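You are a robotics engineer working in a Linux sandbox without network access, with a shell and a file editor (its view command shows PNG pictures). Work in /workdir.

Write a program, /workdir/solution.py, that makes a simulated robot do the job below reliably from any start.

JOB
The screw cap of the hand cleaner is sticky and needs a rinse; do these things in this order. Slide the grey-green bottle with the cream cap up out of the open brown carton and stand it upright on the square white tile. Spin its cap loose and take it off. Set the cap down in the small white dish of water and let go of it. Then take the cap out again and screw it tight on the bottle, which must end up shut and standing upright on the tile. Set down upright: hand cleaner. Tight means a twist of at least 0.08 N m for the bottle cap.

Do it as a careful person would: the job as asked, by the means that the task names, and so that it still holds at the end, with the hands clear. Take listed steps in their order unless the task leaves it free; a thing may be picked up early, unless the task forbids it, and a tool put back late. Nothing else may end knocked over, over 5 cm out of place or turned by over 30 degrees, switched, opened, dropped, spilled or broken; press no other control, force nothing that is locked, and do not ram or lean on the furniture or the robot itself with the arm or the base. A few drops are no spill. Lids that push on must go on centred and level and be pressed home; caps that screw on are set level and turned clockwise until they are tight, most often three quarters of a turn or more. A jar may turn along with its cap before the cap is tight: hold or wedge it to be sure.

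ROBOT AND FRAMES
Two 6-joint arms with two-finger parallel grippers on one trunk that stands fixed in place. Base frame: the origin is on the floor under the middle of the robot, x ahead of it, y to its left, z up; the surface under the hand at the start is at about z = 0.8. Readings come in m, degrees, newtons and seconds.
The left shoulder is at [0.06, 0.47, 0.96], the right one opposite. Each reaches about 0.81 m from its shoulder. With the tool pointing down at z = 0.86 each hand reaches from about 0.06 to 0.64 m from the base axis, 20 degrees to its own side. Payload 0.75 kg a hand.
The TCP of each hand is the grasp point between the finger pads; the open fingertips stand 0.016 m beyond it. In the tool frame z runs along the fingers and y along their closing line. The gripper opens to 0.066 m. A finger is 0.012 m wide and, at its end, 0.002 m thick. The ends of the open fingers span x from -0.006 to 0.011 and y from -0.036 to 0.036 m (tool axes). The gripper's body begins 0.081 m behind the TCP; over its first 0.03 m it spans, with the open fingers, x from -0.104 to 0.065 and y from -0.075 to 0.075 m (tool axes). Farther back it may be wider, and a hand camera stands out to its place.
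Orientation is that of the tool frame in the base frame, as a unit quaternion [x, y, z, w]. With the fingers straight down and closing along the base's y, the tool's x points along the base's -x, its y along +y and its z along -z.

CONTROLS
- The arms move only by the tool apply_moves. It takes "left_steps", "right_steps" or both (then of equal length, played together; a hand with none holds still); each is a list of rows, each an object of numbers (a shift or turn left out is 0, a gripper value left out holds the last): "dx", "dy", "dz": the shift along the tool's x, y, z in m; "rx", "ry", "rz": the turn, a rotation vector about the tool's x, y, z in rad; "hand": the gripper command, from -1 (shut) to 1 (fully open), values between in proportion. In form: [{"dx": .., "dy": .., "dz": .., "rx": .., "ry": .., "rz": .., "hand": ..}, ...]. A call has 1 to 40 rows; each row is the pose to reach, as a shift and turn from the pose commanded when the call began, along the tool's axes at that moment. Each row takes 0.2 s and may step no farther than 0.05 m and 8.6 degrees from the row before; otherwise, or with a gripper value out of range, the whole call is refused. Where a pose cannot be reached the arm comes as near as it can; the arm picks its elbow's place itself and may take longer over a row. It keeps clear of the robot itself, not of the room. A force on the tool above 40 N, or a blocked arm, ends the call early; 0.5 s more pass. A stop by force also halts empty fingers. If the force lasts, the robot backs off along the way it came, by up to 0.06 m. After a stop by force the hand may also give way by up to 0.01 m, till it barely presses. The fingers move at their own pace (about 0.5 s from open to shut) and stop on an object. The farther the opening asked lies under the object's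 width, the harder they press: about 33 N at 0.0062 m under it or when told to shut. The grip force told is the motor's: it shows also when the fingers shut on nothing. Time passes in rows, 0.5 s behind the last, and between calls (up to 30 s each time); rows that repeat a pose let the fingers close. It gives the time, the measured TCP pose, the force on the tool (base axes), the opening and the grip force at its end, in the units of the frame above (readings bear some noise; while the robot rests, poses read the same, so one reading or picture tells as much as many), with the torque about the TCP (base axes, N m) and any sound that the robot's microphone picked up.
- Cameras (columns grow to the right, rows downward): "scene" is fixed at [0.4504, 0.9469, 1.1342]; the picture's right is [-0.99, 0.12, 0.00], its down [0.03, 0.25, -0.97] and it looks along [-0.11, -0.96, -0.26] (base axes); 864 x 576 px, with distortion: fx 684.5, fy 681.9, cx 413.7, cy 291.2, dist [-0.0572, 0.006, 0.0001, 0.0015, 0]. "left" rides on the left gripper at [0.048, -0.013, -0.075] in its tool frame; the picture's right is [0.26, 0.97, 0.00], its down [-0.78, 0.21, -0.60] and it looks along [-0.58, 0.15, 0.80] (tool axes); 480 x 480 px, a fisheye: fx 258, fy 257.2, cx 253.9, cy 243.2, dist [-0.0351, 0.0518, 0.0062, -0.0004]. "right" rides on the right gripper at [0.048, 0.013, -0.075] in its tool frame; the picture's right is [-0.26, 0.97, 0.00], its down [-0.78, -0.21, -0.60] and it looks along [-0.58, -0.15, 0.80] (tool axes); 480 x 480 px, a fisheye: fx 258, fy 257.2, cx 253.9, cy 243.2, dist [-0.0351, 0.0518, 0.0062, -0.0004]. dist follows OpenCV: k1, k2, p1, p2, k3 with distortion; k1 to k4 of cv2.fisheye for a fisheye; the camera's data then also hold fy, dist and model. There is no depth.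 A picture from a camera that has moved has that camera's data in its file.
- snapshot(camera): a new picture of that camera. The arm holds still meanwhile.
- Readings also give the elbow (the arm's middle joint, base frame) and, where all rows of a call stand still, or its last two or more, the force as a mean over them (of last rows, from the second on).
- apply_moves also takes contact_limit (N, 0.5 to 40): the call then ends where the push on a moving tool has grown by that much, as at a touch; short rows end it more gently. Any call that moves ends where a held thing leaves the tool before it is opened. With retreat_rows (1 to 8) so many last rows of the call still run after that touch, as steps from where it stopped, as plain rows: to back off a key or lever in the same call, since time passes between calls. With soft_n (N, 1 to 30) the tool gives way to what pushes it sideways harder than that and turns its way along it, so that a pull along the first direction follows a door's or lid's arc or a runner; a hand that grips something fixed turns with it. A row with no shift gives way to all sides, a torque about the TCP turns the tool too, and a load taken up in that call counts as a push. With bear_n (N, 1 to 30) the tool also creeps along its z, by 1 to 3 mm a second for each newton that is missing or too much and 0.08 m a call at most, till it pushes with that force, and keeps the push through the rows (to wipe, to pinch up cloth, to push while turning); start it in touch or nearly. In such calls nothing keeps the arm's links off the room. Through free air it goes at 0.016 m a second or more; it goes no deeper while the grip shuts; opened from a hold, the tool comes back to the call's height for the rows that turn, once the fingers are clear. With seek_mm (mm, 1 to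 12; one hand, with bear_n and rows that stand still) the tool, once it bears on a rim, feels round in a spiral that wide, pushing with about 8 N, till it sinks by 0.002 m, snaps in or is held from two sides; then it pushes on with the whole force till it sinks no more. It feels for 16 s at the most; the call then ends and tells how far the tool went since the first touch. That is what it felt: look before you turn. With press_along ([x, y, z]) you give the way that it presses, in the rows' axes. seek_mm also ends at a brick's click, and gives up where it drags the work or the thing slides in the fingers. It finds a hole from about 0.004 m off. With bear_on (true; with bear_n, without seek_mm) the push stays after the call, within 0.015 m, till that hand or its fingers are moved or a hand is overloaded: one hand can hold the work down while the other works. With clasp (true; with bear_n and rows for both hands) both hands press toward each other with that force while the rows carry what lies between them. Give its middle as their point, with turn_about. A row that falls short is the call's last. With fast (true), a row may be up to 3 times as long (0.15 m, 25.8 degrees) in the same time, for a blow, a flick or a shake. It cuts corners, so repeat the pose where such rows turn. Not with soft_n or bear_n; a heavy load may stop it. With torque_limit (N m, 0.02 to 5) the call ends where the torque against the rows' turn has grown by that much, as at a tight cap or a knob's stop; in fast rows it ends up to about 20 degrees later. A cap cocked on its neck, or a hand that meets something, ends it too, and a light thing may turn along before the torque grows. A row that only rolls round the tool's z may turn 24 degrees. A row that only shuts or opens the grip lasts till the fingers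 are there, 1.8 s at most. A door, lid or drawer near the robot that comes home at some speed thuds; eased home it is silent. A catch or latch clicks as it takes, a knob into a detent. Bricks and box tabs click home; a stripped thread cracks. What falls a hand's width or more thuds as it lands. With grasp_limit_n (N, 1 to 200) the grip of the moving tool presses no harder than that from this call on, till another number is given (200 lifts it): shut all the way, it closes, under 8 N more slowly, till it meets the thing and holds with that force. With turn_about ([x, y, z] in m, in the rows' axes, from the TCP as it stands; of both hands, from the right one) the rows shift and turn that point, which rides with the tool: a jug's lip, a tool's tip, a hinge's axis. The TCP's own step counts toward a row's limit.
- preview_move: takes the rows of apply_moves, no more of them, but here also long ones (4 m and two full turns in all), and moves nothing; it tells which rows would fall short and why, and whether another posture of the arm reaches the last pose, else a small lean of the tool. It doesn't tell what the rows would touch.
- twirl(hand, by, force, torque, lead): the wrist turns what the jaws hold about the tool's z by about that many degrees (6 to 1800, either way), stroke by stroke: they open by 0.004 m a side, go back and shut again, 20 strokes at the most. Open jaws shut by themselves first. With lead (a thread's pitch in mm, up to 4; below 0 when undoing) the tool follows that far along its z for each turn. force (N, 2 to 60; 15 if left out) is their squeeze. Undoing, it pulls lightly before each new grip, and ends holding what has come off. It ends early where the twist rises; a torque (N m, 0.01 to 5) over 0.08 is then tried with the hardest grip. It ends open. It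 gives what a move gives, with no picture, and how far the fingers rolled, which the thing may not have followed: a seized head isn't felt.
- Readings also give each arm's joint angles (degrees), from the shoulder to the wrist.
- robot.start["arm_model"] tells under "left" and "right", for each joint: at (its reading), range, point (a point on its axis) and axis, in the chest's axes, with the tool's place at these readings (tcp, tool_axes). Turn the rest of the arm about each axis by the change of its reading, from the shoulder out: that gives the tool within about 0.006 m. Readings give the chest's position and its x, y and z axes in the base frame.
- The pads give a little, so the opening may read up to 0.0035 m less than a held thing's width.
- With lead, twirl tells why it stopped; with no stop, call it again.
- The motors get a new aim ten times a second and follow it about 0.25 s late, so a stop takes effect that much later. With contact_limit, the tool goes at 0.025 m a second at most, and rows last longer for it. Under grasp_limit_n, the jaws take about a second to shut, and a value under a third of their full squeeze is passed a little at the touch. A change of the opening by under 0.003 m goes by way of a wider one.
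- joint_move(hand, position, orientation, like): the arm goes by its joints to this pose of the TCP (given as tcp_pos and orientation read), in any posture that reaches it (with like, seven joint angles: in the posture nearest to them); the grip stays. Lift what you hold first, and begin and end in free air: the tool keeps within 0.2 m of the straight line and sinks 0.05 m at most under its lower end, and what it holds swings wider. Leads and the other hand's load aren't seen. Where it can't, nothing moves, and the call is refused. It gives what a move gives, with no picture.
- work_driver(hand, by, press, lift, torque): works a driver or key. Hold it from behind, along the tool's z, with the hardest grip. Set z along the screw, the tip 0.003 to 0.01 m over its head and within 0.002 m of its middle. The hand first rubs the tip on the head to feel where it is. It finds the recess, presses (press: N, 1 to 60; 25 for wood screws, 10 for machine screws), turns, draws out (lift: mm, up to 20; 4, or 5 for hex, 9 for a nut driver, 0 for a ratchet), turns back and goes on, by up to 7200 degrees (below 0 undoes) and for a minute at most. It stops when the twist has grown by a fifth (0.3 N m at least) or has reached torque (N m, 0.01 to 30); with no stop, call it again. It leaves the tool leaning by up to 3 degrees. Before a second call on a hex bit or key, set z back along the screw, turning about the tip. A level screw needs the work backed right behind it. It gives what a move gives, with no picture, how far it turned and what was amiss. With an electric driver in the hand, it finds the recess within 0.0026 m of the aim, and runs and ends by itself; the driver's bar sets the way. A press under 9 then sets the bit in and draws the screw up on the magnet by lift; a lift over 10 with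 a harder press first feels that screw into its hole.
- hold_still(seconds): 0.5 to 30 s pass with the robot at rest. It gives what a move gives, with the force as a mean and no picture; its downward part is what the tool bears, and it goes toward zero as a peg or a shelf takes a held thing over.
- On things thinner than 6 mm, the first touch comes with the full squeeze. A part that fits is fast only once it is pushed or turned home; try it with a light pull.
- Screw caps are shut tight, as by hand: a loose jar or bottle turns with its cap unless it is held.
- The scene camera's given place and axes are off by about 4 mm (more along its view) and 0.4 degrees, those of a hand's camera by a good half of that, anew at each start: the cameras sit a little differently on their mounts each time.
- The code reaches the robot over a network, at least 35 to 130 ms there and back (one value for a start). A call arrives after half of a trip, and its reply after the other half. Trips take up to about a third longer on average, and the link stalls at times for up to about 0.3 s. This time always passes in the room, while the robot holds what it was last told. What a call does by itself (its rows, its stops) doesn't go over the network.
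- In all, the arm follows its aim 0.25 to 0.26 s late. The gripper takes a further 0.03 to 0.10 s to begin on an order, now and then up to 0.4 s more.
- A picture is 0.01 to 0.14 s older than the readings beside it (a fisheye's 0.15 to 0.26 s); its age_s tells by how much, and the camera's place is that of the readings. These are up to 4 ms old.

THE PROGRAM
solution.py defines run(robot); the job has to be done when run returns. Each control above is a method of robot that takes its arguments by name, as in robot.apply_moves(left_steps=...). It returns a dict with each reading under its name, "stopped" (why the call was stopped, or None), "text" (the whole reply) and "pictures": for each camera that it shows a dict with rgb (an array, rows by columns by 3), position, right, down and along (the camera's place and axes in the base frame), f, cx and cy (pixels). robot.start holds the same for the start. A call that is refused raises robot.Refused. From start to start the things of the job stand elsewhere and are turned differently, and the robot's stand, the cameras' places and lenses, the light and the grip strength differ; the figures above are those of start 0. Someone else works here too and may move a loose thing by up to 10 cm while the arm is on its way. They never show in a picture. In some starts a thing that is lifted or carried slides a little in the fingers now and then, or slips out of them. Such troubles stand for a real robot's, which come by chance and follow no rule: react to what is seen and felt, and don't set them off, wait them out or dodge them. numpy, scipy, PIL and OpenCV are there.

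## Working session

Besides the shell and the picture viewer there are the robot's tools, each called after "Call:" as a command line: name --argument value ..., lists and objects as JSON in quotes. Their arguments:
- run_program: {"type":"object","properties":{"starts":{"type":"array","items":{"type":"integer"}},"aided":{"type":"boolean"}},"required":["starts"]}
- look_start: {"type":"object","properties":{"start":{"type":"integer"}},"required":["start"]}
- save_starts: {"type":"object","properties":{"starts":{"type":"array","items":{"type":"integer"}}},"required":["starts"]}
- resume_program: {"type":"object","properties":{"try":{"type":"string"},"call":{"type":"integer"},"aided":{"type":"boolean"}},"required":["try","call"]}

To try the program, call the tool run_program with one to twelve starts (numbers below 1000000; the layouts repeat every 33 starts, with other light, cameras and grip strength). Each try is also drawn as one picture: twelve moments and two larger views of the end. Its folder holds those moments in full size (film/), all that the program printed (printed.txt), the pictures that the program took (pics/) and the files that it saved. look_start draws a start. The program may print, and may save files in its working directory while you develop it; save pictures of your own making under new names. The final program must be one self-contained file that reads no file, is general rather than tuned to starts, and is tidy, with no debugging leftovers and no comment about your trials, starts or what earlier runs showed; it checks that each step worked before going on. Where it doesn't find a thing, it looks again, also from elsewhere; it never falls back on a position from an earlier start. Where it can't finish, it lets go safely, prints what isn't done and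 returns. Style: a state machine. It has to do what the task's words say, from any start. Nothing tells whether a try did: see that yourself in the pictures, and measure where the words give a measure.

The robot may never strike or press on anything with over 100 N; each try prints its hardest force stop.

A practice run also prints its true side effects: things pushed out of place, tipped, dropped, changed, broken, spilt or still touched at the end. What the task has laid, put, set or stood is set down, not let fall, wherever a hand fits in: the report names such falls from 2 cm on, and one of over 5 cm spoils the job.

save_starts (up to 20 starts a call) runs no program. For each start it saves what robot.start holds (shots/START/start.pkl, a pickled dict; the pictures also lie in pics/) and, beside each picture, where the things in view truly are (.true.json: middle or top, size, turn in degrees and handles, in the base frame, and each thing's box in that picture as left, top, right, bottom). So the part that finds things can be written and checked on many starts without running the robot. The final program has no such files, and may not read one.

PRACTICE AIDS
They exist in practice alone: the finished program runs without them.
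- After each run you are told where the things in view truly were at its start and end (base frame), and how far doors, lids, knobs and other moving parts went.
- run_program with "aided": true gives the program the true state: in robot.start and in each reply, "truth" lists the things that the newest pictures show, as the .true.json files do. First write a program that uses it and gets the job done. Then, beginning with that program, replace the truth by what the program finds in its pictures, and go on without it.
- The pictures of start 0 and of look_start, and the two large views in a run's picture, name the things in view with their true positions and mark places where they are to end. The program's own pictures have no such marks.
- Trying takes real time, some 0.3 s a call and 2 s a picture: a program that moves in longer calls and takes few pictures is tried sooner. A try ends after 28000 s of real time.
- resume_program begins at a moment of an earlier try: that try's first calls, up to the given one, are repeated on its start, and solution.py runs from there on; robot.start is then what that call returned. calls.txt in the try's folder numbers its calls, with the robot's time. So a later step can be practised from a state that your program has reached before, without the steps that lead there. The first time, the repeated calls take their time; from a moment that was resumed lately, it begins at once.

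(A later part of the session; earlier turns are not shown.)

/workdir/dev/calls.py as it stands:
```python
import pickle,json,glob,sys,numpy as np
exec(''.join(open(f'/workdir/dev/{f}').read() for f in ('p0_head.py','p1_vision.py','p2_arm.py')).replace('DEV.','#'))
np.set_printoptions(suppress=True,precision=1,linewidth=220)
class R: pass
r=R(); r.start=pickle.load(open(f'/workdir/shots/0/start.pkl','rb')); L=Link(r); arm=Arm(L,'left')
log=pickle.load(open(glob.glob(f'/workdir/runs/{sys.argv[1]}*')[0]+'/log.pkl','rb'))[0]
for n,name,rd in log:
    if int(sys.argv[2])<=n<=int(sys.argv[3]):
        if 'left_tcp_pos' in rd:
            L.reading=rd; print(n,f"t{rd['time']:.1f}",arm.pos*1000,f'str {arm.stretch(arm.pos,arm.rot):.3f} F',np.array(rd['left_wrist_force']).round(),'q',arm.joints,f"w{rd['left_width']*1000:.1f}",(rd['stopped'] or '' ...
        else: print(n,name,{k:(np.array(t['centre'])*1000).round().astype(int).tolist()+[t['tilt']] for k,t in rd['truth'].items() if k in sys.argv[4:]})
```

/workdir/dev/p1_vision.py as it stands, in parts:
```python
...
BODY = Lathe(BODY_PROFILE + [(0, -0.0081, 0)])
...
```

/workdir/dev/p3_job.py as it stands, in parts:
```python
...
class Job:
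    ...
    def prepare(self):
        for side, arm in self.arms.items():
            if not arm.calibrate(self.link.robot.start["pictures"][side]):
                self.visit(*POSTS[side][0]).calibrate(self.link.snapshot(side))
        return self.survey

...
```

Call:
run_program --starts '[13,22,14,10,21,30,1,19]' --aided true

```text
start 13: the program ran to its end; ended at 427 s after 248 calls; force stops 1, the hardest at 40 N; side effects: none; picture: runs/017_start13/film.png
truly, at the start (base frame, m): hand cleaner bottle middle [0.545, -0.112, 0.869], turned 66.0 degrees; baking tile top [0.512, 0.056, 0.805], turned -87.0 degrees; bottle cap middle [0.545, -0.112, 0.936], turned 66.0 degrees; mixing dish top [0.408, 0.232, 0.804], turned 19.0 degrees; mixing dish middle [0.408, 0.232, 0.813], turned 19.0 degrees; open carton middle [0.55, -0.12, 0.842], turned 90.0 degrees; baking tile middle [0.512, 0.056, 0.803], turned -87.0 degrees
truly, at the end (base frame, m): hand cleaner bottle middle [0.485, 0.087, 0.871], turned -5.0 degrees; baking tile top [0.511, 0.057, 0.805], turned -87.0 degrees; bottle cap middle [0.485, 0.087, 0.938], turned 55.0 degrees; mixing dish top [0.408, 0.232, 0.804], turned 20.0 degrees; mixing dish middle [0.408, 0.232, 0.813], turned 20.0 degrees; open carton middle [0.55, -0.12, 0.842], turned 90.0 degrees
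Setback: the arm was stopped.
The cap is rinsed and tight, and the bottle stands on the tile.

start 22: the program ran to its end; ended at 453 s after 250 calls; force stops 1, the hardest at 40 N; side effects: none; picture: runs/017_start22/film.png
truly, at the start (base frame, m): hand cleaner bottle middle [0.545, -0.112, 0.869], turned 66.0 degrees; baking tile top [0.485, 0.046, 0.805], turned 175.0 degrees; bottle cap middle [0.545, -0.112, 0.936], turned 66.0 degrees; mixing dish top [0.595, 0.235, 0.804], turned -114.0 degrees; open carton middle [0.55, -0.12, 0.842], turned 90.0 degrees; baking tile middle [0.485, 0.046, 0.803], turned 175.0 degrees; mixing dish middle [0.595, 0.235, 0.813], turned -114.0 degrees; top left small parts cabinet drawer middle [0.7, 0.38, 1.048], slid to 0.0 (shut 0.0, open 0.125)
truly, at the end (base frame, m): hand cleaner bottle middle [0.445, 0.086, 0.871], turned -46.0 degrees; baking tile top [0.484, 0.047, 0.805], turned 175.0 degrees; bottle cap middle [0.445, 0.086, 0.938], turned 30.0 degrees; mixing dish top [0.594, 0.236, 0.804], turned -115.0 degrees; top left small parts cabinet drawer middle [0.7, 0.38, 1.048], slid to 0.0 (shut 0.0, open 0.125); second left small parts cabinet drawer middle [0.7, 0.38, 0.975], slid to 0.0 (shut 0.0, open 0.125); marbled clay charm middle [0.699, 0.38, 0.96], turned 180.0 degrees; open carton middle [0.55, -0.12, 0.842], turned 90.0 degrees; mixing dish middle [0.594, 0.236, 0.813], turned -115.0 degrees
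truly, parts that move: top left small parts cabinet drawer slides from 0 (shut) to 125 (open) mm: 0 at the start, 0 to 0 on the way, 0 at the end; second left small parts cabinet drawer slides from 0 (shut) to 125 (open) mm: 0 at the start, 0 to 0 on the way, 0 at the end; third left small parts cabinet drawer slides from 0 (shut) to 125 (open) mm: 0 at the start, 0 to 0 on the way, 0 at the end; bottom left small parts cabinet drawer slides from 0 (shut) to 125 (open) mm: 0 at the start, 0 to 0 on the way, 0 at the end
Setback: the arm was stopped.
The cap is rinsed and tight, and the bottle stands on the tile.

start 14: the program ran to its end; ended at 489 s after 275 calls; force stops 0; side effects: none; picture: runs/017_start14/film.png
truly, at the start (base frame, m): hand cleaner bottle middle [0.495, -0.062, 0.869], turned 66.0 degrees; baking tile top [0.519, 0.12, 0.805], turned -111.0 degrees; bottle cap middle [0.495, -0.062, 0.936], turned 66.0 degrees; mixing dish top [0.539, 0.329, 0.804], turned 118.0 degrees; open carton middle [0.5, -0.07, 0.842], turned 90.0 degrees; baking tile middle [0.519, 0.12, 0.803], turned -111.0 degrees
truly, at the end (base frame, m): hand cleaner bottle middle [0.494, 0.157, 0.871], turned -32.0 degrees; baking tile top [0.519, 0.12, 0.805], turned -111.0 degrees; bottle cap middle [0.494, 0.157, 0.938], turned 36.0 degrees; mixing dish top [0.543, 0.328, 0.804], turned 116.0 degrees; mixing dish middle [0.543, 0.328, 0.813], turned 116.0 degrees; open carton middle [0.5, -0.07, 0.842], turned 90.0 degrees
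Setback: the bottle slipped out of the fingers.
Setback: the bottle slipped out of the fingers.
The cap is rinsed and tight, and the bottle stands on the tile.

start 10: the program ran to its end; ended at 368 s after 205 calls; force stops 0; side effects: none; picture: runs/017_start10/film.png
truly, at the start (base frame, m): hand cleaner bottle middle [0.545, -0.062, 0.869], turned 66.0 degrees; baking tile top [0.593, 0.14, 0.805], turned 111.0 degrees; bottle cap middle [0.545, -0.062, 0.936], turned 66.0 degrees; mixing dish top [0.571, 0.351, 0.804], turned 167.0 degrees; open carton middle [0.55, -0.07, 0.842], turned 90.0 degrees; baking tile middle [0.593, 0.14, 0.803], turned 111.0 degrees; mixing dish middle [0.571, 0.351, 0.813], turned 167.0 degrees
truly, at the end (base frame, m): hand cleaner bottle middle [0.558, 0.15, 0.871], turned 122.0 degrees; baking tile top [0.593, 0.14, 0.805], turned 111.0 degrees; bottle cap middle [0.576, 0.353, 0.811], turned -18.0 degrees; mixing dish top [0.568, 0.357, 0.804], turned 166.0 degrees; mixing dish middle [0.568, 0.357, 0.813], turned 166.0 degrees; top left small parts cabinet drawer middle [0.7, 0.43, 1.048], slid to 0.0 (shut 0.0, open 0.125); second left small parts cabinet drawer middle [0.7, 0.43, 0.975], slid to 0.0 (shut 0.0, open 0.125); third left small parts cabinet drawer middle [0.7, 0.43, 0.902], slid to 0.0 (shut 0.0, open 0.125); top second small parts cabinet drawer middle [0.7, 0.527, 1.048], slid to 0.0 (shut 0.0, open 0.125); second second small parts cabinet drawer middle [0.7, 0.527, 0.975], slid to 0.0 (shut 0.0, open 0.125); third second small parts cabinet drawer middle [0.7, 0.527, 0.902], slid to 0.0 (shut 0.0, open 0.125); bottom left small parts cabinet drawer middle [0.7,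 0.43, 0.829], slid to 0.0 (shut 0.0, open 0.125); bottom second small parts cabinet drawer middle [0.7, 0.527, 0.829], slid to 0.0 (shut 0.0, open 0.125); baking tile middle [0.593, 0.14, 0.803], turned 111.0 degrees; second third small parts cabinet drawer middle [0.7, 0.624, 0.975], slid to 0.0 (shut 0.0, open 0.125); third third small parts cabinet drawer middle [0.7, 0.624, 0.902], slid to 0.0 (shut 0.0, open 0.125)
truly, parts that move: top left small parts cabinet drawer slides from 0 (shut) to 125 (open) mm: 0 at the start, 0 to 0 on the way, 0 at the end; second left small parts cabinet drawer slides from 0 (shut) to 125 (open) mm: 0 at the start, 0 to 0 on the way, 0 at the end; top second small parts cabinet drawer slides from 0 (shut) to 125 (open) mm: 0 at the start, 0 to 0 on the way, 0 at the end; second second small parts cabinet drawer slides from 0 (shut) to 125 (open) mm: 0 at the start, 0 to 0 on the way, 0 at the end; third left small parts cabinet drawer slides from 0 (shut) to 125 (open) mm: 0 at the start, 0 to 0 on the way, 0 at the end; bottom left small parts cabinet drawer slides from 0 (shut) to 125 (open) mm: 0 at the start, 0 to 0 on the way, 0 at the end; third second small parts cabinet drawer slides from 0 (shut) to 125 (open) mm: 0 at the start, 0 to 0 on the way, 0 at the end; bottom second small parts cabinet drawer slides from 0 (shut) to 125 (open) mm: 0 at the start, 0 to 0 on the way, 0 at the end
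Setback: the cap did not go onto the neck.
Setback: the bottle is not where it was.
Setback: the bottle is not where it was.
Setback: the bottle is not where it was.
Setback: the bottle is not where it was.
Not done: shutting the bottle.

start 21: the program ran to its end; ended at 1179 s after 715 calls; force stops 1, the hardest at 40 N; side effects: none; picture: runs/017_start21/film.png
truly, at the start (base frame, m): hand cleaner bottle middle [0.545, -0.062, 0.869], turned 66.0 degrees; baking tile top [0.576, 0.106, 0.805], turned 176.0 degrees; bottle cap middle [0.545, -0.062, 0.936], turned 66.0 degrees; mixing dish top [0.407, 0.275, 0.804], turned 93.0 degrees; mixing dish middle [0.407, 0.275, 0.813], turned 93.0 degrees; baking tile middle [0.576, 0.106, 0.803], turned 176.0 degrees; open carton middle [0.55, -0.07, 0.842], turned 90.0 degrees
truly, at the end (base frame, m): hand cleaner bottle middle [0.576, 0.108, 0.871], turned -157.0 degrees; baking tile top [0.576, 0.106, 0.805], turned 176.0 degrees; bottle cap middle [0.576, 0.108, 0.938], turned -75.0 degrees; mixing dish top [0.407, 0.274, 0.804], turned 93.0 degrees; mixing dish middle [0.407, 0.274, 0.813], turned 93.0 degrees; top left small parts cabinet drawer middle [0.7, 0.43, 1.048], slid to 0.0 (shut 0.0, open 0.125); second left small parts cabinet drawer middle [0.7, 0.43, 0.975], slid to 0.0 (shut 0.0, open 0.125); marbled clay charm middle [0.699, 0.43, 0.96], turned 180.0 degrees; open carton middle [0.55, -0.07, 0.842], turned 90.0 degrees
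truly, parts that move: top left small parts cabinet drawer slides from 0 (shut) to 125 (open) mm: 0 at the start, 0 to 0 on the way, 0 at the end; second left small parts cabinet drawer slides from 0 (shut) to 125 (open) mm: 0 at the start, 0 to 0 on the way, 0 at the end; third left small parts cabinet drawer slides from 0 (shut) to 125 (open) mm: 0 at the start, 0 to 0 on the way, 0 at the end
Setback: the arm was stopped.
The cap is rinsed and tight, and the bottle stands on the tile.

start 30: the program ran to its end; ended at 383 s after 223 calls; force stops 0; side effects: none; picture: runs/017_start30/film.png
truly, at the start (base frame, m): hand cleaner bottle middle [0.545, -0.062, 0.869], turned 66.0 degrees; baking tile top [0.457, 0.126, 0.805], turned -176.0 degrees; bottle cap middle [0.545, -0.062, 0.936], turned 66.0 degrees; mixing dish top [0.553, 0.417, 0.804], turned -108.0 degrees; baking tile middle [0.457, 0.126, 0.803], turned -176.0 degrees
truly, at the end (base frame, m): hand cleaner bottle middle [0.425, 0.161, 0.871], turned -17.0 degrees; baking tile top [0.456, 0.127, 0.805], turned -176.0 degrees; bottle cap middle [0.425, 0.161, 0.938], turned 28.0 degrees; mixing dish top [0.556, 0.414, 0.804], turned -107.0 degrees; top left small parts cabinet drawer middle [0.7, 0.43, 1.048], slid to 0.0 (shut 0.0, open 0.125); mixing dish middle [0.556, 0.414, 0.813], turned -107.0 degrees; second left small parts cabinet drawer middle [0.7, 0.43, 0.975], slid to 0.0 (shut 0.0, open 0.125); baking tile middle [0.456, 0.127, 0.803], turned -176.0 degrees; top second small parts cabinet drawer middle [0.7, 0.527, 1.048], slid to 0.0 (shut 0.0, open 0.125)
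truly, parts that move: top left small parts cabinet drawer slides from 0 (shut) to 125 (open) mm: 0 at the start, 0 to 0 on the way, 0 at the end; second left small parts cabinet drawer slides from 0 (shut) to 125 (open) mm: 0 at the start, 0 to 0 on the way, 0 at the end; top second small parts cabinet drawer slides from 0 (shut) to 125 (open) mm: 0 at the start, 0 to 0 on the way, 0 at the end; third left small parts cabinet drawer slides from 0 (shut) to 125 (open) mm: 0 at the start, 0 to 0 on the way, 0 at the end; bottom left small parts cabinet drawer slides from 0 (shut) to 125 (open) mm: 0 at the start, 0 to 0 on the way, 0 at the end; second second small parts cabinet drawer slides from 0 (shut) to 125 (open) mm: 0 at the start, 0 to 0 on the way, 0 at the end; third second small parts cabinet drawer slides from 0 (shut) to 125 (open) mm: 0 at the start, 0 to 0 on the way, 0 at the end; bottom second small parts cabinet drawer slides from 0 (shut) to 125 (open) mm: 0 at the start, 0 to 0 on the way, 0 at the end
The cap is rinsed and tight, and the bottle stands on the tile.

start 1: the program ran to its end; ended at 382 s after 216 calls; force stops 0; side effects: none; picture: runs/017_start1/film.png
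truly, at the start (base frame, m): hand cleaner bottle middle [0.495, -0.112, 0.869], turned 66.0 degrees; baking tile top [0.421, 0.102, 0.805], turned -132.0 degrees; bottle cap middle [0.495, -0.112, 0.936], turned 66.0 degrees; mixing dish top [0.507, 0.289, 0.804], turned -39.0 degrees; open carton middle [0.5, -0.12, 0.842], turned 90.0 degrees; baking tile middle [0.421, 0.102, 0.803], turned -132.0 degrees; mixing dish middle [0.507, 0.289, 0.813], turned -39.0 degrees; top left small parts cabinet drawer middle [0.65, 0.38, 1.048], slid to 0.0 (shut 0.0, open 0.125); second left small parts cabinet drawer middle [0.65, 0.38, 0.975], slid to 0.0 (shut 0.0, open 0.125); marbled clay charm middle [0.649, 0.38, 0.96], turned 180.0 degrees; third left small parts cabinet drawer middle [0.65, 0.38, 0.902], slid to 0.0 (shut 0.0, open 0.125); clay mould pack middle [0.724, -0.242, 0.824], turned -43.0 degrees; marbled clay charm middle [0.649, 0.38, 0.887], turned 140.0 degrees; melamine board middle [0.692, -0.363, 0.802], turned 89.0 degrees
truly, at the end (base frame, m): hand cleaner bottle middle [0.419, 0.122, 0.871], turned -43.0 degrees; baking tile top [0.421, 0.102, 0.805], turned -132.0 degrees; bottle cap middle [0.419, 0.122, 0.938], turned 32.0 degrees; mixing dish top [0.507, 0.289, 0.804], turned -39.0 degrees; top left small parts cabinet drawer middle [0.65, 0.38, 1.048], slid to 0.0 (shut 0.0, open 0.125); second left small parts cabinet drawer middle [0.65, 0.38, 0.975], slid to 0.0 (shut 0.0, open 0.125); marbled clay charm middle [0.649, 0.38, 0.96], turned 180.0 degrees; mixing dish middle [0.507, 0.289, 0.813], turned -39.0 degrees; open carton middle [0.5, -0.12, 0.842], turned 90.0 degrees; third left small parts cabinet drawer middle [0.65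, 0.38, 0.902], slid to 0.0 (shut 0.0, open 0.125); marbled clay charm middle [0.649, 0.38, 0.887], turned 140.0 degrees; baking tile middle [0.421, 0.102, 0.803], turned -132.0 degrees
truly, parts that move: top left small parts cabinet drawer slides from 0 (shut) to 125 (open) mm: 0 at the start, 0 to 0 on the way, 0 at the end; second left small parts cabinet drawer slides from 0 (shut) to 125 (open) mm: 0 at the start, 0 to 0 on the way, 0 at the end; third left small parts cabinet drawer slides from 0 (shut) to 125 (open) mm: 0 at the start, 0 to 0 on the way, 0 at the end
The cap is rinsed and tight, and the bottle stands on the tile.

start 19: the program ran to its end; ended at 502 s after 278 calls; force stops 1, the hardest at 40 N; side effects: none; picture: runs/017_start19/film.png
truly, at the start (base frame, m): hand cleaner bottle middle [0.495, -0.062, 0.869], turned 66.0 degrees; baking tile top [0.494, 0.103, 0.805], turned 171.0 degrees; bottle cap middle [0.495, -0.062, 0.936], turned 66.0 degrees; mixing dish top [0.495, 0.41, 0.804], turned 8.0 degrees; open carton middle [0.5, -0.07, 0.842], turned 90.0 degrees; baking tile middle [0.494, 0.103, 0.803], turned 171.0 degrees; clay mould pack middle [0.724, -0.191, 0.824], turned -43.0 degrees
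truly, at the end (base frame, m): hand cleaner bottle middle [0.461, 0.138, 0.871], turned -92.0 degrees; baking tile top [0.494, 0.104, 0.805], turned 171.0 degrees; bottle cap middle [0.461, 0.138, 0.938], turned 47.0 degrees; mixing dish top [0.492, 0.409, 0.804], turned 7.0 degrees; mixing dish middle [0.492, 0.409, 0.813], turned 7.0 degrees; open carton middle [0.5, -0.07, 0.842], turned 90.0 degrees
Setback: the cap did not go onto the neck.
Setback: the arm was stopped.
The cap is rinsed and tight, and the bottle stands on the tile.
```

```bash
cd /workdir; cat > dev/sm.sh <<'E'
#!/bin/bash
# compact summary of runs
for d in /workdir/runs/$1*; do echo -n "$(basename $d): "; grep -E '^\[[0-9]+\] (==|SETBACK|  off tile|  room|  !!MOVED)' $d/out.txt | sed -E 's/^\[([0-9]+)\] == ([a-z_]+) (.)[a-z]+ .*/\2@\1/; s/^\[([0-9]+)\] SETBACK (.*)/**\2@\1**/; s/^\[[0-9]+\]   off tile ([0-9]+).* true (.*)/(\1:\2)/; s/^\[[0-9]+\]   room (\([^)]*\)) (-?[0-9]+).*/room\1\2/; s/^\[[0-9]+\]   !!MOVED/MOVED/; s/prepare@0//; s/_bottle/B/; s/_cap/C/; s/ +/ /g' | tr '\n' ' '; echo; done
E
chmod +x dev/sm.sh; dev/sm.sh 017; for s in 13 22 21 19; do echo == $s; grep -B7 -A1 'SETBACK' runs/017_start$s/out.txt | cut -c1-190; done
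```

```text
017_start1:  survey@0 (193:[109.5 198.2]) pickB@3 liftB@17 standB@20 survey@30 (6:[ -5.5 -10.3]) faceB@32 unscrew@41 liftC@81 find_dish@93 room(-95, 0)28 dipC@98 fetchC@110 faceB@120 seatC@126 tighten@141 survey@214 (12:[-13.5 -14.9]) 
017_start10:  survey@0 (177:[-171.4 117.2]) pickB@3 liftB@15 standB@18 survey@31 (36:[28. 39.6]) faceB@33 unscrew@41 liftC@99 find_dish@108 room(95, 8)14 dipC@113 fetchC@127 faceB@147 MOVED dish [0.569, 0.354, 0.814] [0.57, 0.359, 0.813] seatC@154 **the cap did not go onto the neck @167** recover@169 survey@171 (249:[21.9 29.1]) faceB@173 **the bottle is not where it was @176** recover@178 survey@178 (254:[21.9 29.1]) faceB@180 **the bottle is not where it was @183** recover@185 survey@185 (246:[21.9 29.1]) faceB@187 **the bottle is not where it was @190** recover@192 survey@192 (252:[21.9 29.1]) faceB@194 **the bottle is not where it was @197** give_up@199 
017_start13:  survey@0 (168:[169.5 24.2]) pickB@3 liftB@18 standB@21 survey@36 (18:[-14.1 -21.3]) faceB@38 unscrew@46 liftC@94 find_dish@105 room(0, 0)26 dipC@110 fetchC@121 faceB@130 seatC@136 tighten@149 **the arm was stopped @200** recover@202 survey@205 (19:[-24.2 -22.8]) faceB@207 tighten@216 survey@246 (20:[-31.3 -24.4]) 
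017_start14:  survey@0 (175:[178.5 42.8]) pickB@4 liftB@18 **the bottle slipped out of the fingers @19** recover@21 survey@24 (181:[176.1 40.8]) pickB@26 liftB@41 **the bottle slipped out of the fingers @43** recover@45 survey@46 (181:[177. 41.2]) pickB@48 liftB@65 standB@68 survey@79 (21:[-18.2 -25.2]) faceB@81 unscrew@90 liftC@135 find_dish@142 room(-90, 8)13 dipC@147 fetchC@161 faceB@171 seatC@177 tighten@194 survey@273 (30:[-25.6 -36.6]) 
017_start19:  survey@0 (166:[-26.8 162.8]) pickB@3 liftB@16 standB@19 survey@36 (18:[ 27.3 -19. ]) faceB@38 unscrew@47 liftC@86 find_dish@94 room(-135, 12)23 dipC@100 fetchC@112 MOVED dish [0.495, 0.41, 0.813] [0.49, 0.411, 0.813] faceB@123 seatC@130 **the cap did not go onto the neck @145** recover@147 survey@149 (33:[ 31.6 -20.3]) faceB@154 seatC@160 tighten@180 **the arm was stopped @220** recover@222 survey@225 (22:[ 32.6 -20.2]) faceB@227 tighten@236 survey@276 (27:[ 37.9 -28.4]) 
017_start21:  survey@0 (240:[ 19.2 169.8]) pickB@3 liftB@17 standB@20 survey@30 (115:[ 1.5 -107.2]) pickB@32 liftB@50 standB@53 survey@65 (102:[ 0.4 -91.2]) pickB@67 liftB@79 standB@82 survey@94 (100:[ 4.1 -87.9]) pickB@96 liftB@109 standB@112 survey@124 (108:[ 2.1 -87.1]) pickB@128 liftB@143 standB@146 survey@158 (61:[ -1. -57.2]) pickB@160 liftB@177 standB@180 survey@191 (104:[ 6.8 -96.8]) pickB@193 liftB@208 standB@211 survey@224 (100:[ -1.8 -89.3]) pickB@226 liftB@239 standB@242 survey@254 (104:[ -2. -86.3]) pickB@256 liftB@280 standB@283 survey@295 (52:[ -7.9 -59.7]) pickB@297 liftB@312 standB@315 survey@328 (107:[ 4. -100.]) pickB@330 liftB@344 standB@347 survey@359 (103:[ -1.6 -92.3]) pickB@361 liftB@376 standB@379 survey@391 (64:[ 3.4 -62.9]) pickB@393 liftB@407 standB@410 survey@422 (26:[ 29. -27.]) faceB@424 unscrew@433 **the arm was stopped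 @474** recover@476 survey@479 (47:[ 46.8 -38.8]) faceB@481 unscrew@490 liftC@535 find_dish@547 room(0, 0)30 dipC@552 fetchC@565 faceB@573 seatC@579 tighten@603 survey@681 (59:[ 57.8 -53.1]) pickB@683 liftB@698 standB@701 survey@713 (0:[ 0.1 -2. ]) 
017_start22:  survey@0 (150:[-73.5 152.2]) pickB@3 liftB@18 standB@21 survey@32 (32:[ 34.4 -26.1]) faceB@35 unscrew@44 liftC@100 find_dish@107 room(30, 4)28 dipC@114 fetchC@125 faceB@134 seatC@140 tighten@156 **the arm was stopped @197** recover@199 survey@202 (31:[ 40.6 -28.6]) faceB@204 tighten@213 survey@248 (39:[ 42.3 -35.5]) 
017_start30:  survey@0 (198:[-74.7 193.7]) pickB@3 liftB@18 standB@21 survey@34 (26:[ 28.5 -23. ]) faceB@36 unscrew@45 liftC@96 find_dish@104 room(-140, 12)19 dipC@110 fetchC@121 faceB@133 seatC@140 tighten@160 survey@221 (42:[ 28.6 -36.1]) 
== 13
[195]   see BODY 0.76 [487  78 937] tilt [-2.3  0.6] hand [ 4.8  3.9 12.1] B[488  79 871] y81 t0 C[488  79 939] y-141 t0
[195]   gap [ 0.1 -0.   0.6]
[198]   see BOTTLE 0.75 [487  78 938] tilt [-2.3  0.7] hand [ 0.9 -0.2 11.8] B[488  79 871] y81 t0 C[488  79 939] y-141 t0
[198]   see CAP 0.8 [487  78 938] tilt [-2.3  0.8] hand [ 0.7 -0.2 11.2] B[488  79 871] y81 t0 C[488  79 939] y-141 t0
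[198]   see BODY 0.68 [487  78 938] tilt [-2.3  0.7] hand [ 0.9 -0.2 11.8] B[488  79 871] y81 t0 C[488  79 939] y-141 t0
[198]   gap [0.  0.  0.6]
[200]   !! stopped in row 7 (left hand): the force on the tool passed its limit at 40 N (the readings are from after the stop); the commanded pose is now the measured one
[200] SETBACK the arm was stopped 
[202] B[488  79 871] y81 t0 C[488  80 938] y-179 t0
== 22
[190]   gap [ 0.2 -0.   0.6]
[192]   twisted 16 0.1 [-14.4  13.8  14.2] [ 0.   1.4 -2.3] 23.8
[195]   see BOTTLE 0.77 [447  80 938] tilt [ 0.9 -0.6] hand [ 1.9  1.  13.5] B[445  80 871] y74 t0 C[445  80 938] y155 t0
[195]   see CAP 0.75 [447  80 938] tilt [ 0.9 -0.5] hand [ 1.8  1.  13.2] B[445  80 871] y74 t0 C[445  80 938] y155 t0
[195]   see BODY 0.77 [447  80 938] tilt [ 0.8 -0.6] hand [ 1.9  1.  13.1] B[445  80 871] y74 t0 C[445  80 938] y155 t0
[195]   gap [ 0.2 -0.  -0.1]
[197]   !! stopped in row 2 (left hand): the force on the tool passed its limit at 40 N (the readings are from after the stop); the commanded pose is now the measured one
[197] SETBACK the arm was stopped 
[199] B[446  80 871] y76 t0 C[446  80 938] y153 t0
== 21
[468]   see BODY 0.81 [534 146 934] tilt [ 3.2 -0.8] hand [ 6.7 -3.8 10.3] B[535 147 871] y-72 t0 C[535 147 938] y-25 t0
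[468]   gap [-0.1  0.2  0.7]
[472]   see BOTTLE 0.75 [534 146 934] tilt [ 2.9 -0.9] hand [-0.   0.3 12.3] B[535 147 871] y-72 t0 C[535 147 938] y-25 t0
[472]   see CAP 0.72 [534 146 935] tilt [ 2.9 -0.9] hand [-0.2  0.3 11.6] B[535 147 871] y-72 t0 C[535 147 938] y-25 t0
[472]   see BODY 0.77 [534 146 934] tilt [ 2.9 -0.9] hand [-0.1  0.3 12.2] B[535 147 871] y-72 t0 C[535 147 938] y-25 t0
[472]   gap [-0.   0.1  0.6]
[474]   !! stopped in row 5 (left hand): the force on the tool passed its limit at 40 N (the readings are from after the stop); the commanded pose is now the measured one
[474] SETBACK the arm was stopped 
[476] B[533 147 871] y-69 t0 C[533 148 939] y-7 t0
== 19
[140]   gap [-1.   1.1 15.9]
[143]   see CAP 0.66 [465 132 957] tilt [-1.3  4.1] hand [ 3.1  1.5 13.2] B[466 128 871] y90 t0 C[467 126 955] y-106 t5
[143]   see BODY 0.78 [464 132 941] tilt [-1.4  4.1] hand [ 0.7  1.8 28.9] B[466 128 871] y90 t0 C[467 126 955] y-106 t5
[143]   gap [ 0.1 -0.6 15.8]
[145]   see CAP 0.71 [465 131 948] tilt [-1.3  4.1] hand [ 3.8  1.4 12.4] B[466 128 871] y90 t0 C[466 126 945] y-106 t5
[145]   see BODY 0.79 [465 132 941] tilt [-1.4  4.1] hand [ 1.3  1.9 19.3] B[466 128 871] y90 t0 C[466 126 945] y-106 t5
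[145]   gap [-0.3 -1.7  7.2]
[145] SETBACK the cap did not go onto the neck 
[147] B[466 128 871] y90 t0 C[466 126 945] y-106 t5
--
[212]   gap [0.  0.1 0.7]
[214]   twisted 16 0.03 [-13.9   9.5  16.8] [-0.3  0.6 -2. ] 23.7
[218]   see BOTTLE 0.68 [464 134 938] tilt [-2.2  3.8] hand [ 0.7  0.1 12.6] B[465 130 871] y88 t0 C[465 130 938] y-113 t0
[218]   see CAP 0.68 [464 134 938] tilt [-2.2  3.8] hand [ 0.5  0.2 12.2] B[465 130 871] y88 t0 C[465 130 938] y-113 t0
[218]   see BODY 0.65 [464 134 938] tilt [-2.2  3.8] hand [ 0.7  0.2 12.1] B[465 130 871] y88 t0 C[465 130 938] y-113 t0
[218]   gap [ 0.2  0.  -0.1]
[220]   !! stopped in row 5 (left hand): the force on the tool passed its limit at 40 N (the readings are from after the stop); the commanded pose is now the measured one
[220] SETBACK the arm was stopped 
[222] B[465 129 871] y82 t0 C[465 129 938] y-138 t0
```

```bash
cd /workdir && cat > dev/st.sh <<'E'
#!/bin/bash
# strokes of a run: gap before, push, twist, force, truth after
grep -E '== (unscrew|tighten|lift_cap)|gap|twisted|SETBACK|see BODY' /workdir/runs/$1/out.txt | awk '/see BODY/{match($0,/B\[.*/); t=substr($0,RSTART); next} /gap/{g=$NF; next} /twisted/{print $0, "gap", g, t; next} {print}' | sed -E 's/ +/ /g; s/twisted //; s/\[([0-9]+) ([0-9]+) 871\]/\1,\2/; s/ C\[[^]]*\]//; s/ t0//g'
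E
chmod +x dev/st.sh; for s in 13 19 14 10; do echo "#### $s"; dev/st.sh 017_start$s; done; grep -E 'miss|scan TILE|WHOLE' runs/017_start21/out.txt | head -20 | cut -c1-170
```

```text
#### 13
[46] == unscrew left 87.8
[54] 11 -0.08 [-9.9 11.9 11.4] [-4.3 -2.1 -1.8] 23.5 gap ] B490,69 y71 y71
[60] 13 -0.06 [-9.2 12.3 13. ] [-3.6 -0.6 -1.9] 23.9 gap 0.9] B492,70 y77 y144
[70] 4 -0.05 [-13.5 14.2 3.1] [-4.5 -3.5 -1.8] 23.3 gap 1.5] B492,72 y79 y-144
[75] 4 -0.09 [-14.4 14.4 3.1] [-5.4 -4.5 -1.8] 23.7 gap 1.9] B493,72 y79 y-73
[86] 4 -0.07 [-10.9 13.7 2.8] [-4.5 -2.4 -1.9] 23.5 gap 2.6] B493,72 y82 y1
[93] 4 -0.03 [-13.4 14.3 2.9] [-5. -2.8 -2.8] 23.5 gap 3.2] B494,74 y85 y72
[94] == lift_cap left 178.1
[149] == tighten left 261.3
[159] 5 -0.11 [-12.6 8.7 7.9] [2.6 3.4 1. ] 23.3 gap 2.9] B495,75 y86 y147
[172] 5 0.04 [-7.3 4.9 8.1] [2.4 3.7 1.2] 23.7 gap 2.3] B492,74 y83 y76
[182] 5 -0.14 [-10.7 8. 8. ] [2.6 3.3 0.9] 23.5 gap 1.7] B491,75 y82 y3
[191] 14 -0.1 [-13.3 8. 13.3] [-0.2 5.2 0.6] 23.5 gap 1.2] B491,76 y82 y-67
[200] SETBACK the arm was stopped 
[216] == tighten left 374.2
[223] 14 0.1 [-12.1 8. 19.4] [-0.7 6.5 -1.7] 23.1 gap 0.2] B488,79 y81 y-179
[232] 16 0.05 [-17.4 15.2 16.9] [ 3.1 9.8 -3.2] 23.9 gap -0.] B485,83 y57 y118
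#### 19
[47] == unscrew left 92.6
[51] 11 0.03 [-12.9 11.3 12.1] [-0.7 1. -2.2] 23.2 gap -0.1] B470,126 y88 y88
[61] 13 0.07 [-12.6 10.8 14.9] [-0.1 1.1 -1.8] 23.7 gap 0.5] B469,128 y88 y155
[67] 4 0.0 [-15.9 14.1 5.1] [ 0.5 0.5 -1.1] 23.7 gap 1.1] B468,128 y89 y-133
[73] 4 0.05 [-14.7 13. 2.6] [ 0.3 0.3 -0.9] 23.2 gap 1.7] B467,128 y89 y-62
[80] 4 0.02 [-16.4 12.7 0.9] [ 0. 0.1 -0.6] 23.9 gap 2.5] B467,128 y90 y9
[85] 4 0.06 [-13.8 14.1 -0.2] [ 0.8 1.2 -1.5] 23.2 gap 3.1] B467,128 y90 y81
[86] == lift_cap left 171.7
[145] SETBACK the cap did not go onto the neck 
[180] == tighten left 324.6
[186] 5 0.01 [-13.8 8.7 7.3] [-0.3 0.9 1.2] 23.2 gap 2.9] B466,128 y90 y-115
[193] 5 0.02 [-0.4 -1.5 13.2] [ 0.1 -0.1 0.1] 23.9 gap 2.4] B466,129 y89 y172
[199] 5 -0.02 [-8.8 7.3 8.5] [ 0. -0.4 0.3] 23.2 gap 1.7] B466,129 y89 y101
[205] 14 0.03 [-4.9 2.6 17.4] [-0.7 -0.8 0. ] 23.7 gap ] B466,129 y89 y28
[214] 16 0.03 [-13.9 9.5 16.8] [-0.3 0.6 -2. ] 23.7 gap 0.7] B466,130 y88 y-44
[220] SETBACK the arm was stopped 
[236] == tighten left 430.5
[244] 14 0.15 [-8.4 5.5 20.2] [-1.9 2.2 -2.8] 23.5 gap -0.2] B465,129 y82 y-138
[255] 16 0.18 [-7.2 5.6 18.5] [-1.6 1.6 -3.8] 23.7 gap -0.3] B463,133 y25 y164
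[266] 18 0.26 [ 0.4 0.2 23.5] [ 0.6 2.6 -3.6] 23.7 gap -0.8] B461,135 y-29 y110
#### 14
[19] SETBACK the bottle slipped out of the fingers 
[43] SETBACK the bottle slipped out of the fingers 
[90] == unscrew left 175.6
[98] 11 0.03 [-11.7 11.8 13.1] [-1.1 -1.8 1.5] 23.3 gap -0.2] B502,146 y93 y93
[108] 13 0.01 [-13.6 10.5 12.7] [-3. -0.8 -2.7] 23.8 gap 0.4] B503,146 y94 y163
[115] 4 -0.01 [-13.7 10.8 5.9] [-1.1 -1.4 1.2] 23.8 gap 0.9] B502,148 y94 y-125
[121] 4 0.02 [-10.6 8.8 5.4] [-1. -2. 1.3] 23.3 gap 1.5] B503,148 y94 y-54
[128] 4 -0.01 [-13.8 12.8 4.1] [-2. -2.1 1.6] 24.1 gap 2.1] B503,147 y95 y18
[134] 4 -0.0 [-14.9 13.5 6. ] [-1.3 -1.7 1.2] 23.1 gap 2.6] B503,148 y95 y89
[135] == lift_cap left 261.8
[194] == tighten left 350.5
[204] 5 0.03 [-10.7 5.4 4.1] [-0.2 1.2 -1.8] 23.3 gap 2.9] B503,146 y96 y161
[211] 5 0.04 [-5.9 2.3 6.9] [-0.1 0.9 -1.7] 24.0 gap 2.3] B503,145 y96 y90
[218] 5 0.0 [-16.8 9.9 2.8] [-2. 2.1 -1.8] 23.3 gap 1.6] B503,146 y96 y18
[226] 5 0.03 [-17.5 11.1 2.1] [-0.7 0.9 -1.7] 23.8 gap ] B500,147 y91 y-53
[235] 14 0.1 [-17.8 14.6 13.6] [-1. 8.4 -4.3] 23.8 gap 0.6] B499,147 y89 y-126
[250] 16 0.16 [-16.3 10.1 13.9] [-2.1 0.2 -1.7] 23.3 gap 0.4] B498,155 y33 y166
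[258] 18 0.2 [-18.9 14.5 15.8] [-1.7 6.7 -5.7] 23.5 gap ] B495,155 y27 y95
#### 10
[41] == unscrew left 85.5
[48] 11 0.14 [-11.9 7. 13.8] [-5.3 -0.6 -7.7] 23.4 gap ] B546,152 y92 y92
[55] 13 0.11 [-7.6 6.4 12.6] [-5.8 -2.6 -7.8] 23.9 gap 0.6] B548,153 y98 y165
[61] 4 0.08 [-17.9 14.4 -0.4] [-4.3 -1.3 -9. ] 23.6 gap 1.3] B547,152 y98 y-123
[70] 4 0.08 [-10.2 8. 3.5] [-3.1 -0.1 -7.1] 23.4 gap 1.7] B551,153 y105 y-52
[80] 4 -0.01 [-10.4 8.9 -0.9] [-4.9 -1. -7.8] 23.9 gap 2.3] B554,152 y112 y21
[89] 4 -0.01 [-17.5 10.9 0.5] [-4.9 -3. -8.2] 23.2 gap 2.8] B558,151 y120 y93
[98] 4 0.02 [-15.3 11.6 0.2] [-5.6 -1.7 -8.1] 23.8 gap ] B558,150 y122 y166
[99] == lift_cap left 193.4
[167] SETBACK the cap did not go onto the neck 
[176] SETBACK the bottle is not where it was 
[183] SETBACK the bottle is not where it was 
[190] SETBACK the bottle is not where it was 
[197] SETBACK the bottle is not where it was 
[3]   scan TILE 0.77 [600 156 792] tilt [-7.3 -2.5] hand [-103.8   93.3  461.1] [0.576, 0.106, 0.803]
[22]   scan TILE 0.83 [601 158 790] tilt [-8.1 -3.6] hand [260.7 -36.1  85.7] [0.576, 0.106, 0.803]
[22]   see WHOLE_BODY 0.6 [ 585  210 1059] tilt [-3.6  0.8] hand [ 2.5 24.2 15.9] B[577 194 985] y96 t1 C[ 577  196 1052] y96 t1
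[22]   miss [ 3.  4. -0.] true [ -23.8  -55.2 -182. ] stretch 436.42
[24]   scan TILE 0.83 [603 160 788] tilt [-7.8 -4.1] hand [190.3 -39.9  68.7] [0.576, 0.106, 0.803]
[24]   see WHOLE_BODY 0.45 [583 218 989] tilt [-5.3 -1.7] hand [-0.5 26.4  9.1] B[582 202 911] y97 t1 C[582 203 978] y97 t1
[24]   miss [ 0.3  0.6 -0. ] true [ -28.7  -63.1 -108. ] stretch 420.93
[32]   scan TILE 0.92 [579 108 784] tilt [ 1.5 -2.3] hand [-122.8   45.1  480.8] [0.576, 0.106, 0.803]
[55]   scan TILE 0.8 [602 158 789] tilt [-7.1 -3.5] hand [134.2  40.8 229.7] [0.576, 0.106, 0.803]
[55]   see WHOLE_BODY 0.63 [ 558  150 1048] tilt [-4.8 -1.3] hand [ 1.7 11.5  4.4] B[553 133 975] y99 t6 C[ 554  140 1042] y99 t6
[55]   miss [ 5.1 71.4 -0. ] true [  -0.8    4.7 -172. ] stretch 537.07
[57]   scan TILE 0.81 [604 162 786] tilt [-6.8 -3.8] hand [ 89.8 -27.8 185.5] [0.576, 0.106, 0.803]
[57]   see WHOLE_BODY 0.48 [568 226 947] tilt [-6. -3.] hand [18.5 18.6 29.9] B[560 205 906] y100 t7 C[561 214 972] y100 t7
[57]   miss [ 18.5 -16.9  -0. ] true [  -7.8  -67.3 -103. ] stretch 473.37
[59]   scan TILE 0.79 [607 164 783] tilt [-7.1 -5.3] hand [ 99.1 -12.3 172.2] [0.576, 0.106, 0.803]
[59]   see WHOLE_BODY 0.45 [581 208 962] tilt [-5.8 -3.4] hand [ 8.3 15.  12.5] B[577 189 901] y99 t7 C[578 196 967] y99 t7
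[59]   miss [ 4.1  3.1 -0. ] true [-24.6 -50.4 -98. ] stretch 494.76
[67]   scan TILE 0.86 [580 108 784] tilt [ 1.1 -2.2] hand [-117.5   44.3  482.6] [0.576, 0.106, 0.803]
[84]   scan TILE 0.79 [601 156 791] tilt [-7.7 -2.7] hand [135.8  61.4 218.1] [0.576, 0.106, 0.803]
[84]   see WHOLE_BODY 0.63 [ 559  151 1048] tilt [-6.4 -1.5] hand [-0.1  9.4  2.3] B[555 133 975] y103 t9 C[ 556  144 1041] y103 t10
```

```bash
cd /workdir && awk -F'[][]' '$2>=147 && $2<=180' runs/017_start10/out.txt | cut -c1-175; cd dev; python rv.py 017_start21 23w 25w 27w 017_start10 165 167 171w 173w 176w
```

```text
[147] == face_bottle left 268.4
[151]   !!MOVED dish [0.569, 0.354, 0.814] [0.57, 0.359, 0.813]
[151]   scan BODY 0.9 [555 147 942] tilt [-3.1  1.1] hand [29.5 -0.  87.6] B[558 150 871] y122 t0 C[ 559  151 1017] y-128 t6
[154]   see BODY 0.87 [555 149 941] tilt [-3.6  1.4] hand [12.3  1.9 46.8] B[558 150 871] y122 t0 C[558 148 973] y-129 t5
[154] == seat_cap left 280.5
[155]   slant 15.67 stretch 574.58
[159]   see CAP 0.64 [556 152 968] tilt [-3.6  1.4] hand [ 0.7  0.8 13.3] B[558 150 871] y122 t0 C[558 151 965] y-129 t4
[159]   see BODY 0.86 [555 149 941] tilt [-3.6  1.5] hand [ 6.6 -0.6 39.2] B[558 150 871] y122 t0 C[558 151 965] y-129 t4
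[159]   gap [ 0.2  1.5 26.6]
[161]   see CAP 0.66 [555 149 960] tilt [-3.6  1.4] hand [ 0.7  0.2 13. ] B[558 150 871] y122 t0 C[557 148 956] y-129 t4
[161]   see BODY 0.83 [555 149 941] tilt [-3.6  1.5] hand [ 5.3  1.4 30.9] B[558 150 871] y122 t0 C[557 148 956] y-129 t4
[161]   gap [-0.6 -1.1 18.4]
[165]   see CAP 0.67 [557 150 957] tilt [-3.6  1.4] hand [ 0.8  0.5 13.1] B[558 150 871] y122 t0 C[559 150 953] y-129 t4
[165]   see BODY 0.83 [555 149 942] tilt [-3.6  1.5] hand [ 5.1  0.1 28. ] B[558 150 871] y122 t0 C[559 150 953] y-129 t4
[165]   gap [ 0.7  0.1 15.5]
[167]   see CAP 0.65 [559 149 946] tilt [-3.6  1.4] hand [ 0.9  0.2 13.2] B[558 150 871] y122 t0 C[561 148 943] y-130 t4
[167]   see BODY 0.83 [556 150 942] tilt [-3.6  1.4] hand [ 5.2  0.4 16.6] B[558 150 871] y122 t0 C[561 148 943] y-130 t4
[167]   gap [ 2.7 -2.   4.4]
[167] SETBACK the cap did not go onto the neck 
[169] B[558 150 871] y122 t0 C[561 148 943] y-130 t4
[169] == recover left 296.8
[171] == survey left 301.7
[173]   scan BODY 0.73 [482 335 960] tilt [-2.8 -3. ] hand [  7.9 118.3 223. ] B[558 150 871] y122 t0 C[ 331  334 1139] y-146 t10
[173]   scan TILE 0.78 [574  91 830] tilt [-2.8 -0.5] hand [-141.8   27.6  455.1] [0.593, 0.14, 0.803]
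[173]   off tile 249.82 true [21.9 29.1]
[173] == face_bottle left 304.7
[176]   scan BODY 0.48 [385 247 912] tilt [4.4 0.3] hand [  64.8 -112.6  117.1] B[558 150 871] y122 t0 C[ 483  337 1017] y-115 t20
[176] SETBACK the bottle is not where it was 
[178] B[558 150 871] y122 t0 C[ 483  337 1017] y-115 t20
[178] == recover left 312.0
[178] == survey left 312.0
[180]   scan BODY 0.71 [481 334 961] tilt [-1.4 -2.2] hand [  1.5 116.  213.3] B[558 150 871] y122 t0 C[ 335  333 1132] y-146 t9
[180]   scan TILE 0.71 [576  90 826] tilt [-1.4 -0.9] hand [-153.2   27.8  447.8] [0.593, 0.14, 0.803]
[180]   off tile 254.01 true [21.9 29.1]
[180] == face_bottle left 316.1Traceback (most recent call last):
  File "/workdir/dev/rv.py", line 24, in <module>
    n=int(a.rstrip('w')); pic,F=restore(run,n,fits)
                                ~~~~~~~^^^^^^^^^^^^
  File "/workdir/dev/rv.py", line 17, in restore
    pic=Picture(load(run,n)); F=[f for f in fits if f[0]==n]
                ~~~~^^^^^^^
  File "/workdir/dev/rv.py", line 6, in load
    f=[f for f in sorted(glob.glob(D+'/pics/*.png'),key=lambda f:int(os.path.basename(f).split('_')[0])) if '/000_' not in f][snaps.index(i)]; d=json.load(open(f[:-3]+'json')); d['rgb']=cv2.imread(f)[:,:,::-1].copy(); return d
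                                                                                                                              ~~~~~~~~~~~^^^
ValueError: 23 is not in list
```

```bash
cd /workdir/dev; python rv.py 017_start21 3w 22w 24w 32w 017_start10 165 167 173w 176w; python calls.py 017_start10 159 168; python calls.py 017_start19 138 146; awk -F'[][]' '$2>=123 && $2<=180' ../runs/017_start19/out.txt | grep -E 'gap|slant|==' | cut -c1-100 | tr '\n' ' '
```

```text
159 snap left {}
160 t289.2 [553.4 150.9 972.4] str 0.575 F [ 3. -1.  6.] q [31.6 39.7 48.   3.9 77.6 -1.4] w23.6 
161 snap left {}
162 t291.0 [553.6 150.8 964. ] str 0.573 F [ 6. -4.  6.] q [31.5 39.8 49.3  4.2 76.4 -1.6] w23.6 
163 t292.4 [553.3 153.2 968.2] str 0.574 F [-22.  12.  -6.] q [31.3 39.8 48.6  4.3 77.5 -1.8] w23.6 
164 t293.9 [554.7 152.  969.8] str 0.575 F [-19.  11.  -5.] q [31.3 40.1 47.7  4.4 77.8 -1.7] w23.6 
165 snap left {}
166 t296.8 [557.  150.5 958.9] str 0.571 F [16. -8. 10.] q [31.4 39.9 50.2  4.  74.6 -1.5] w23.4 
167 snap left {}
168 snap scene {}
138 t258.9 [468.6 137.5 969.7] str 0.573 F [-8.  6. -1.] q [35.2 39.1 48.9 10.6 94.6 96. ] w23.0 
139 t260.3 [469.  137.2 969.6] str 0.573 F [-7.  6. -1.] q [35.2 39.  49.1 10.6 94.4 95.6] w23.0 
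140 snap left {}
141 t262.1 [470.3 136.3 969.4] str 0.573 F [ 5. -3.  5.] q [35.2 39.  49.1 10.7 93.8 95.5] w23.0 
142 t263.5 [469.9 135.7 968.9] str 0.573 F [-12.  10.  -1.] q [35.3 39.  49.2 10.5 93.8 96. ] w23.0 
143 snap left {}
144 t266.2 [469.5 135.1 959.5] str 0.568 F [13. -9.  2.] q [35.4 38.4 52.  10.5 91.1 95.8] w23.0 
145 snap left {}
146 snap scene {}
[123] == face_bottle left 232.4 [130] == seat_cap left 244.4 [132]   slant 10.7 stretch 568.65 [136]   gap [-3.5 -1.5 24.9] [140]   gap [-1.   1.1 15.9] [143]   gap [ 0.1 -0.6 15.8] [145]   gap [-0.3 -1.7  7.2] [147] == recover left 266.2 [149] == survey left 271.4 [154] == face_bottle left 278.2 [160] == seat_cap left 296.5 [162]   slant 10.51 stretch 567.93 [166]   gap [-1.8 -1.7 24.7] [170]   gap [ 0.2  0.5 17.1] [174]   gap [-0.9 -0.6 15.8] [177]   gap [-0.  -0.2 15.2] [179]   gap [-1.5  0.2  4.4] [180] == tighten left 324.6 
```

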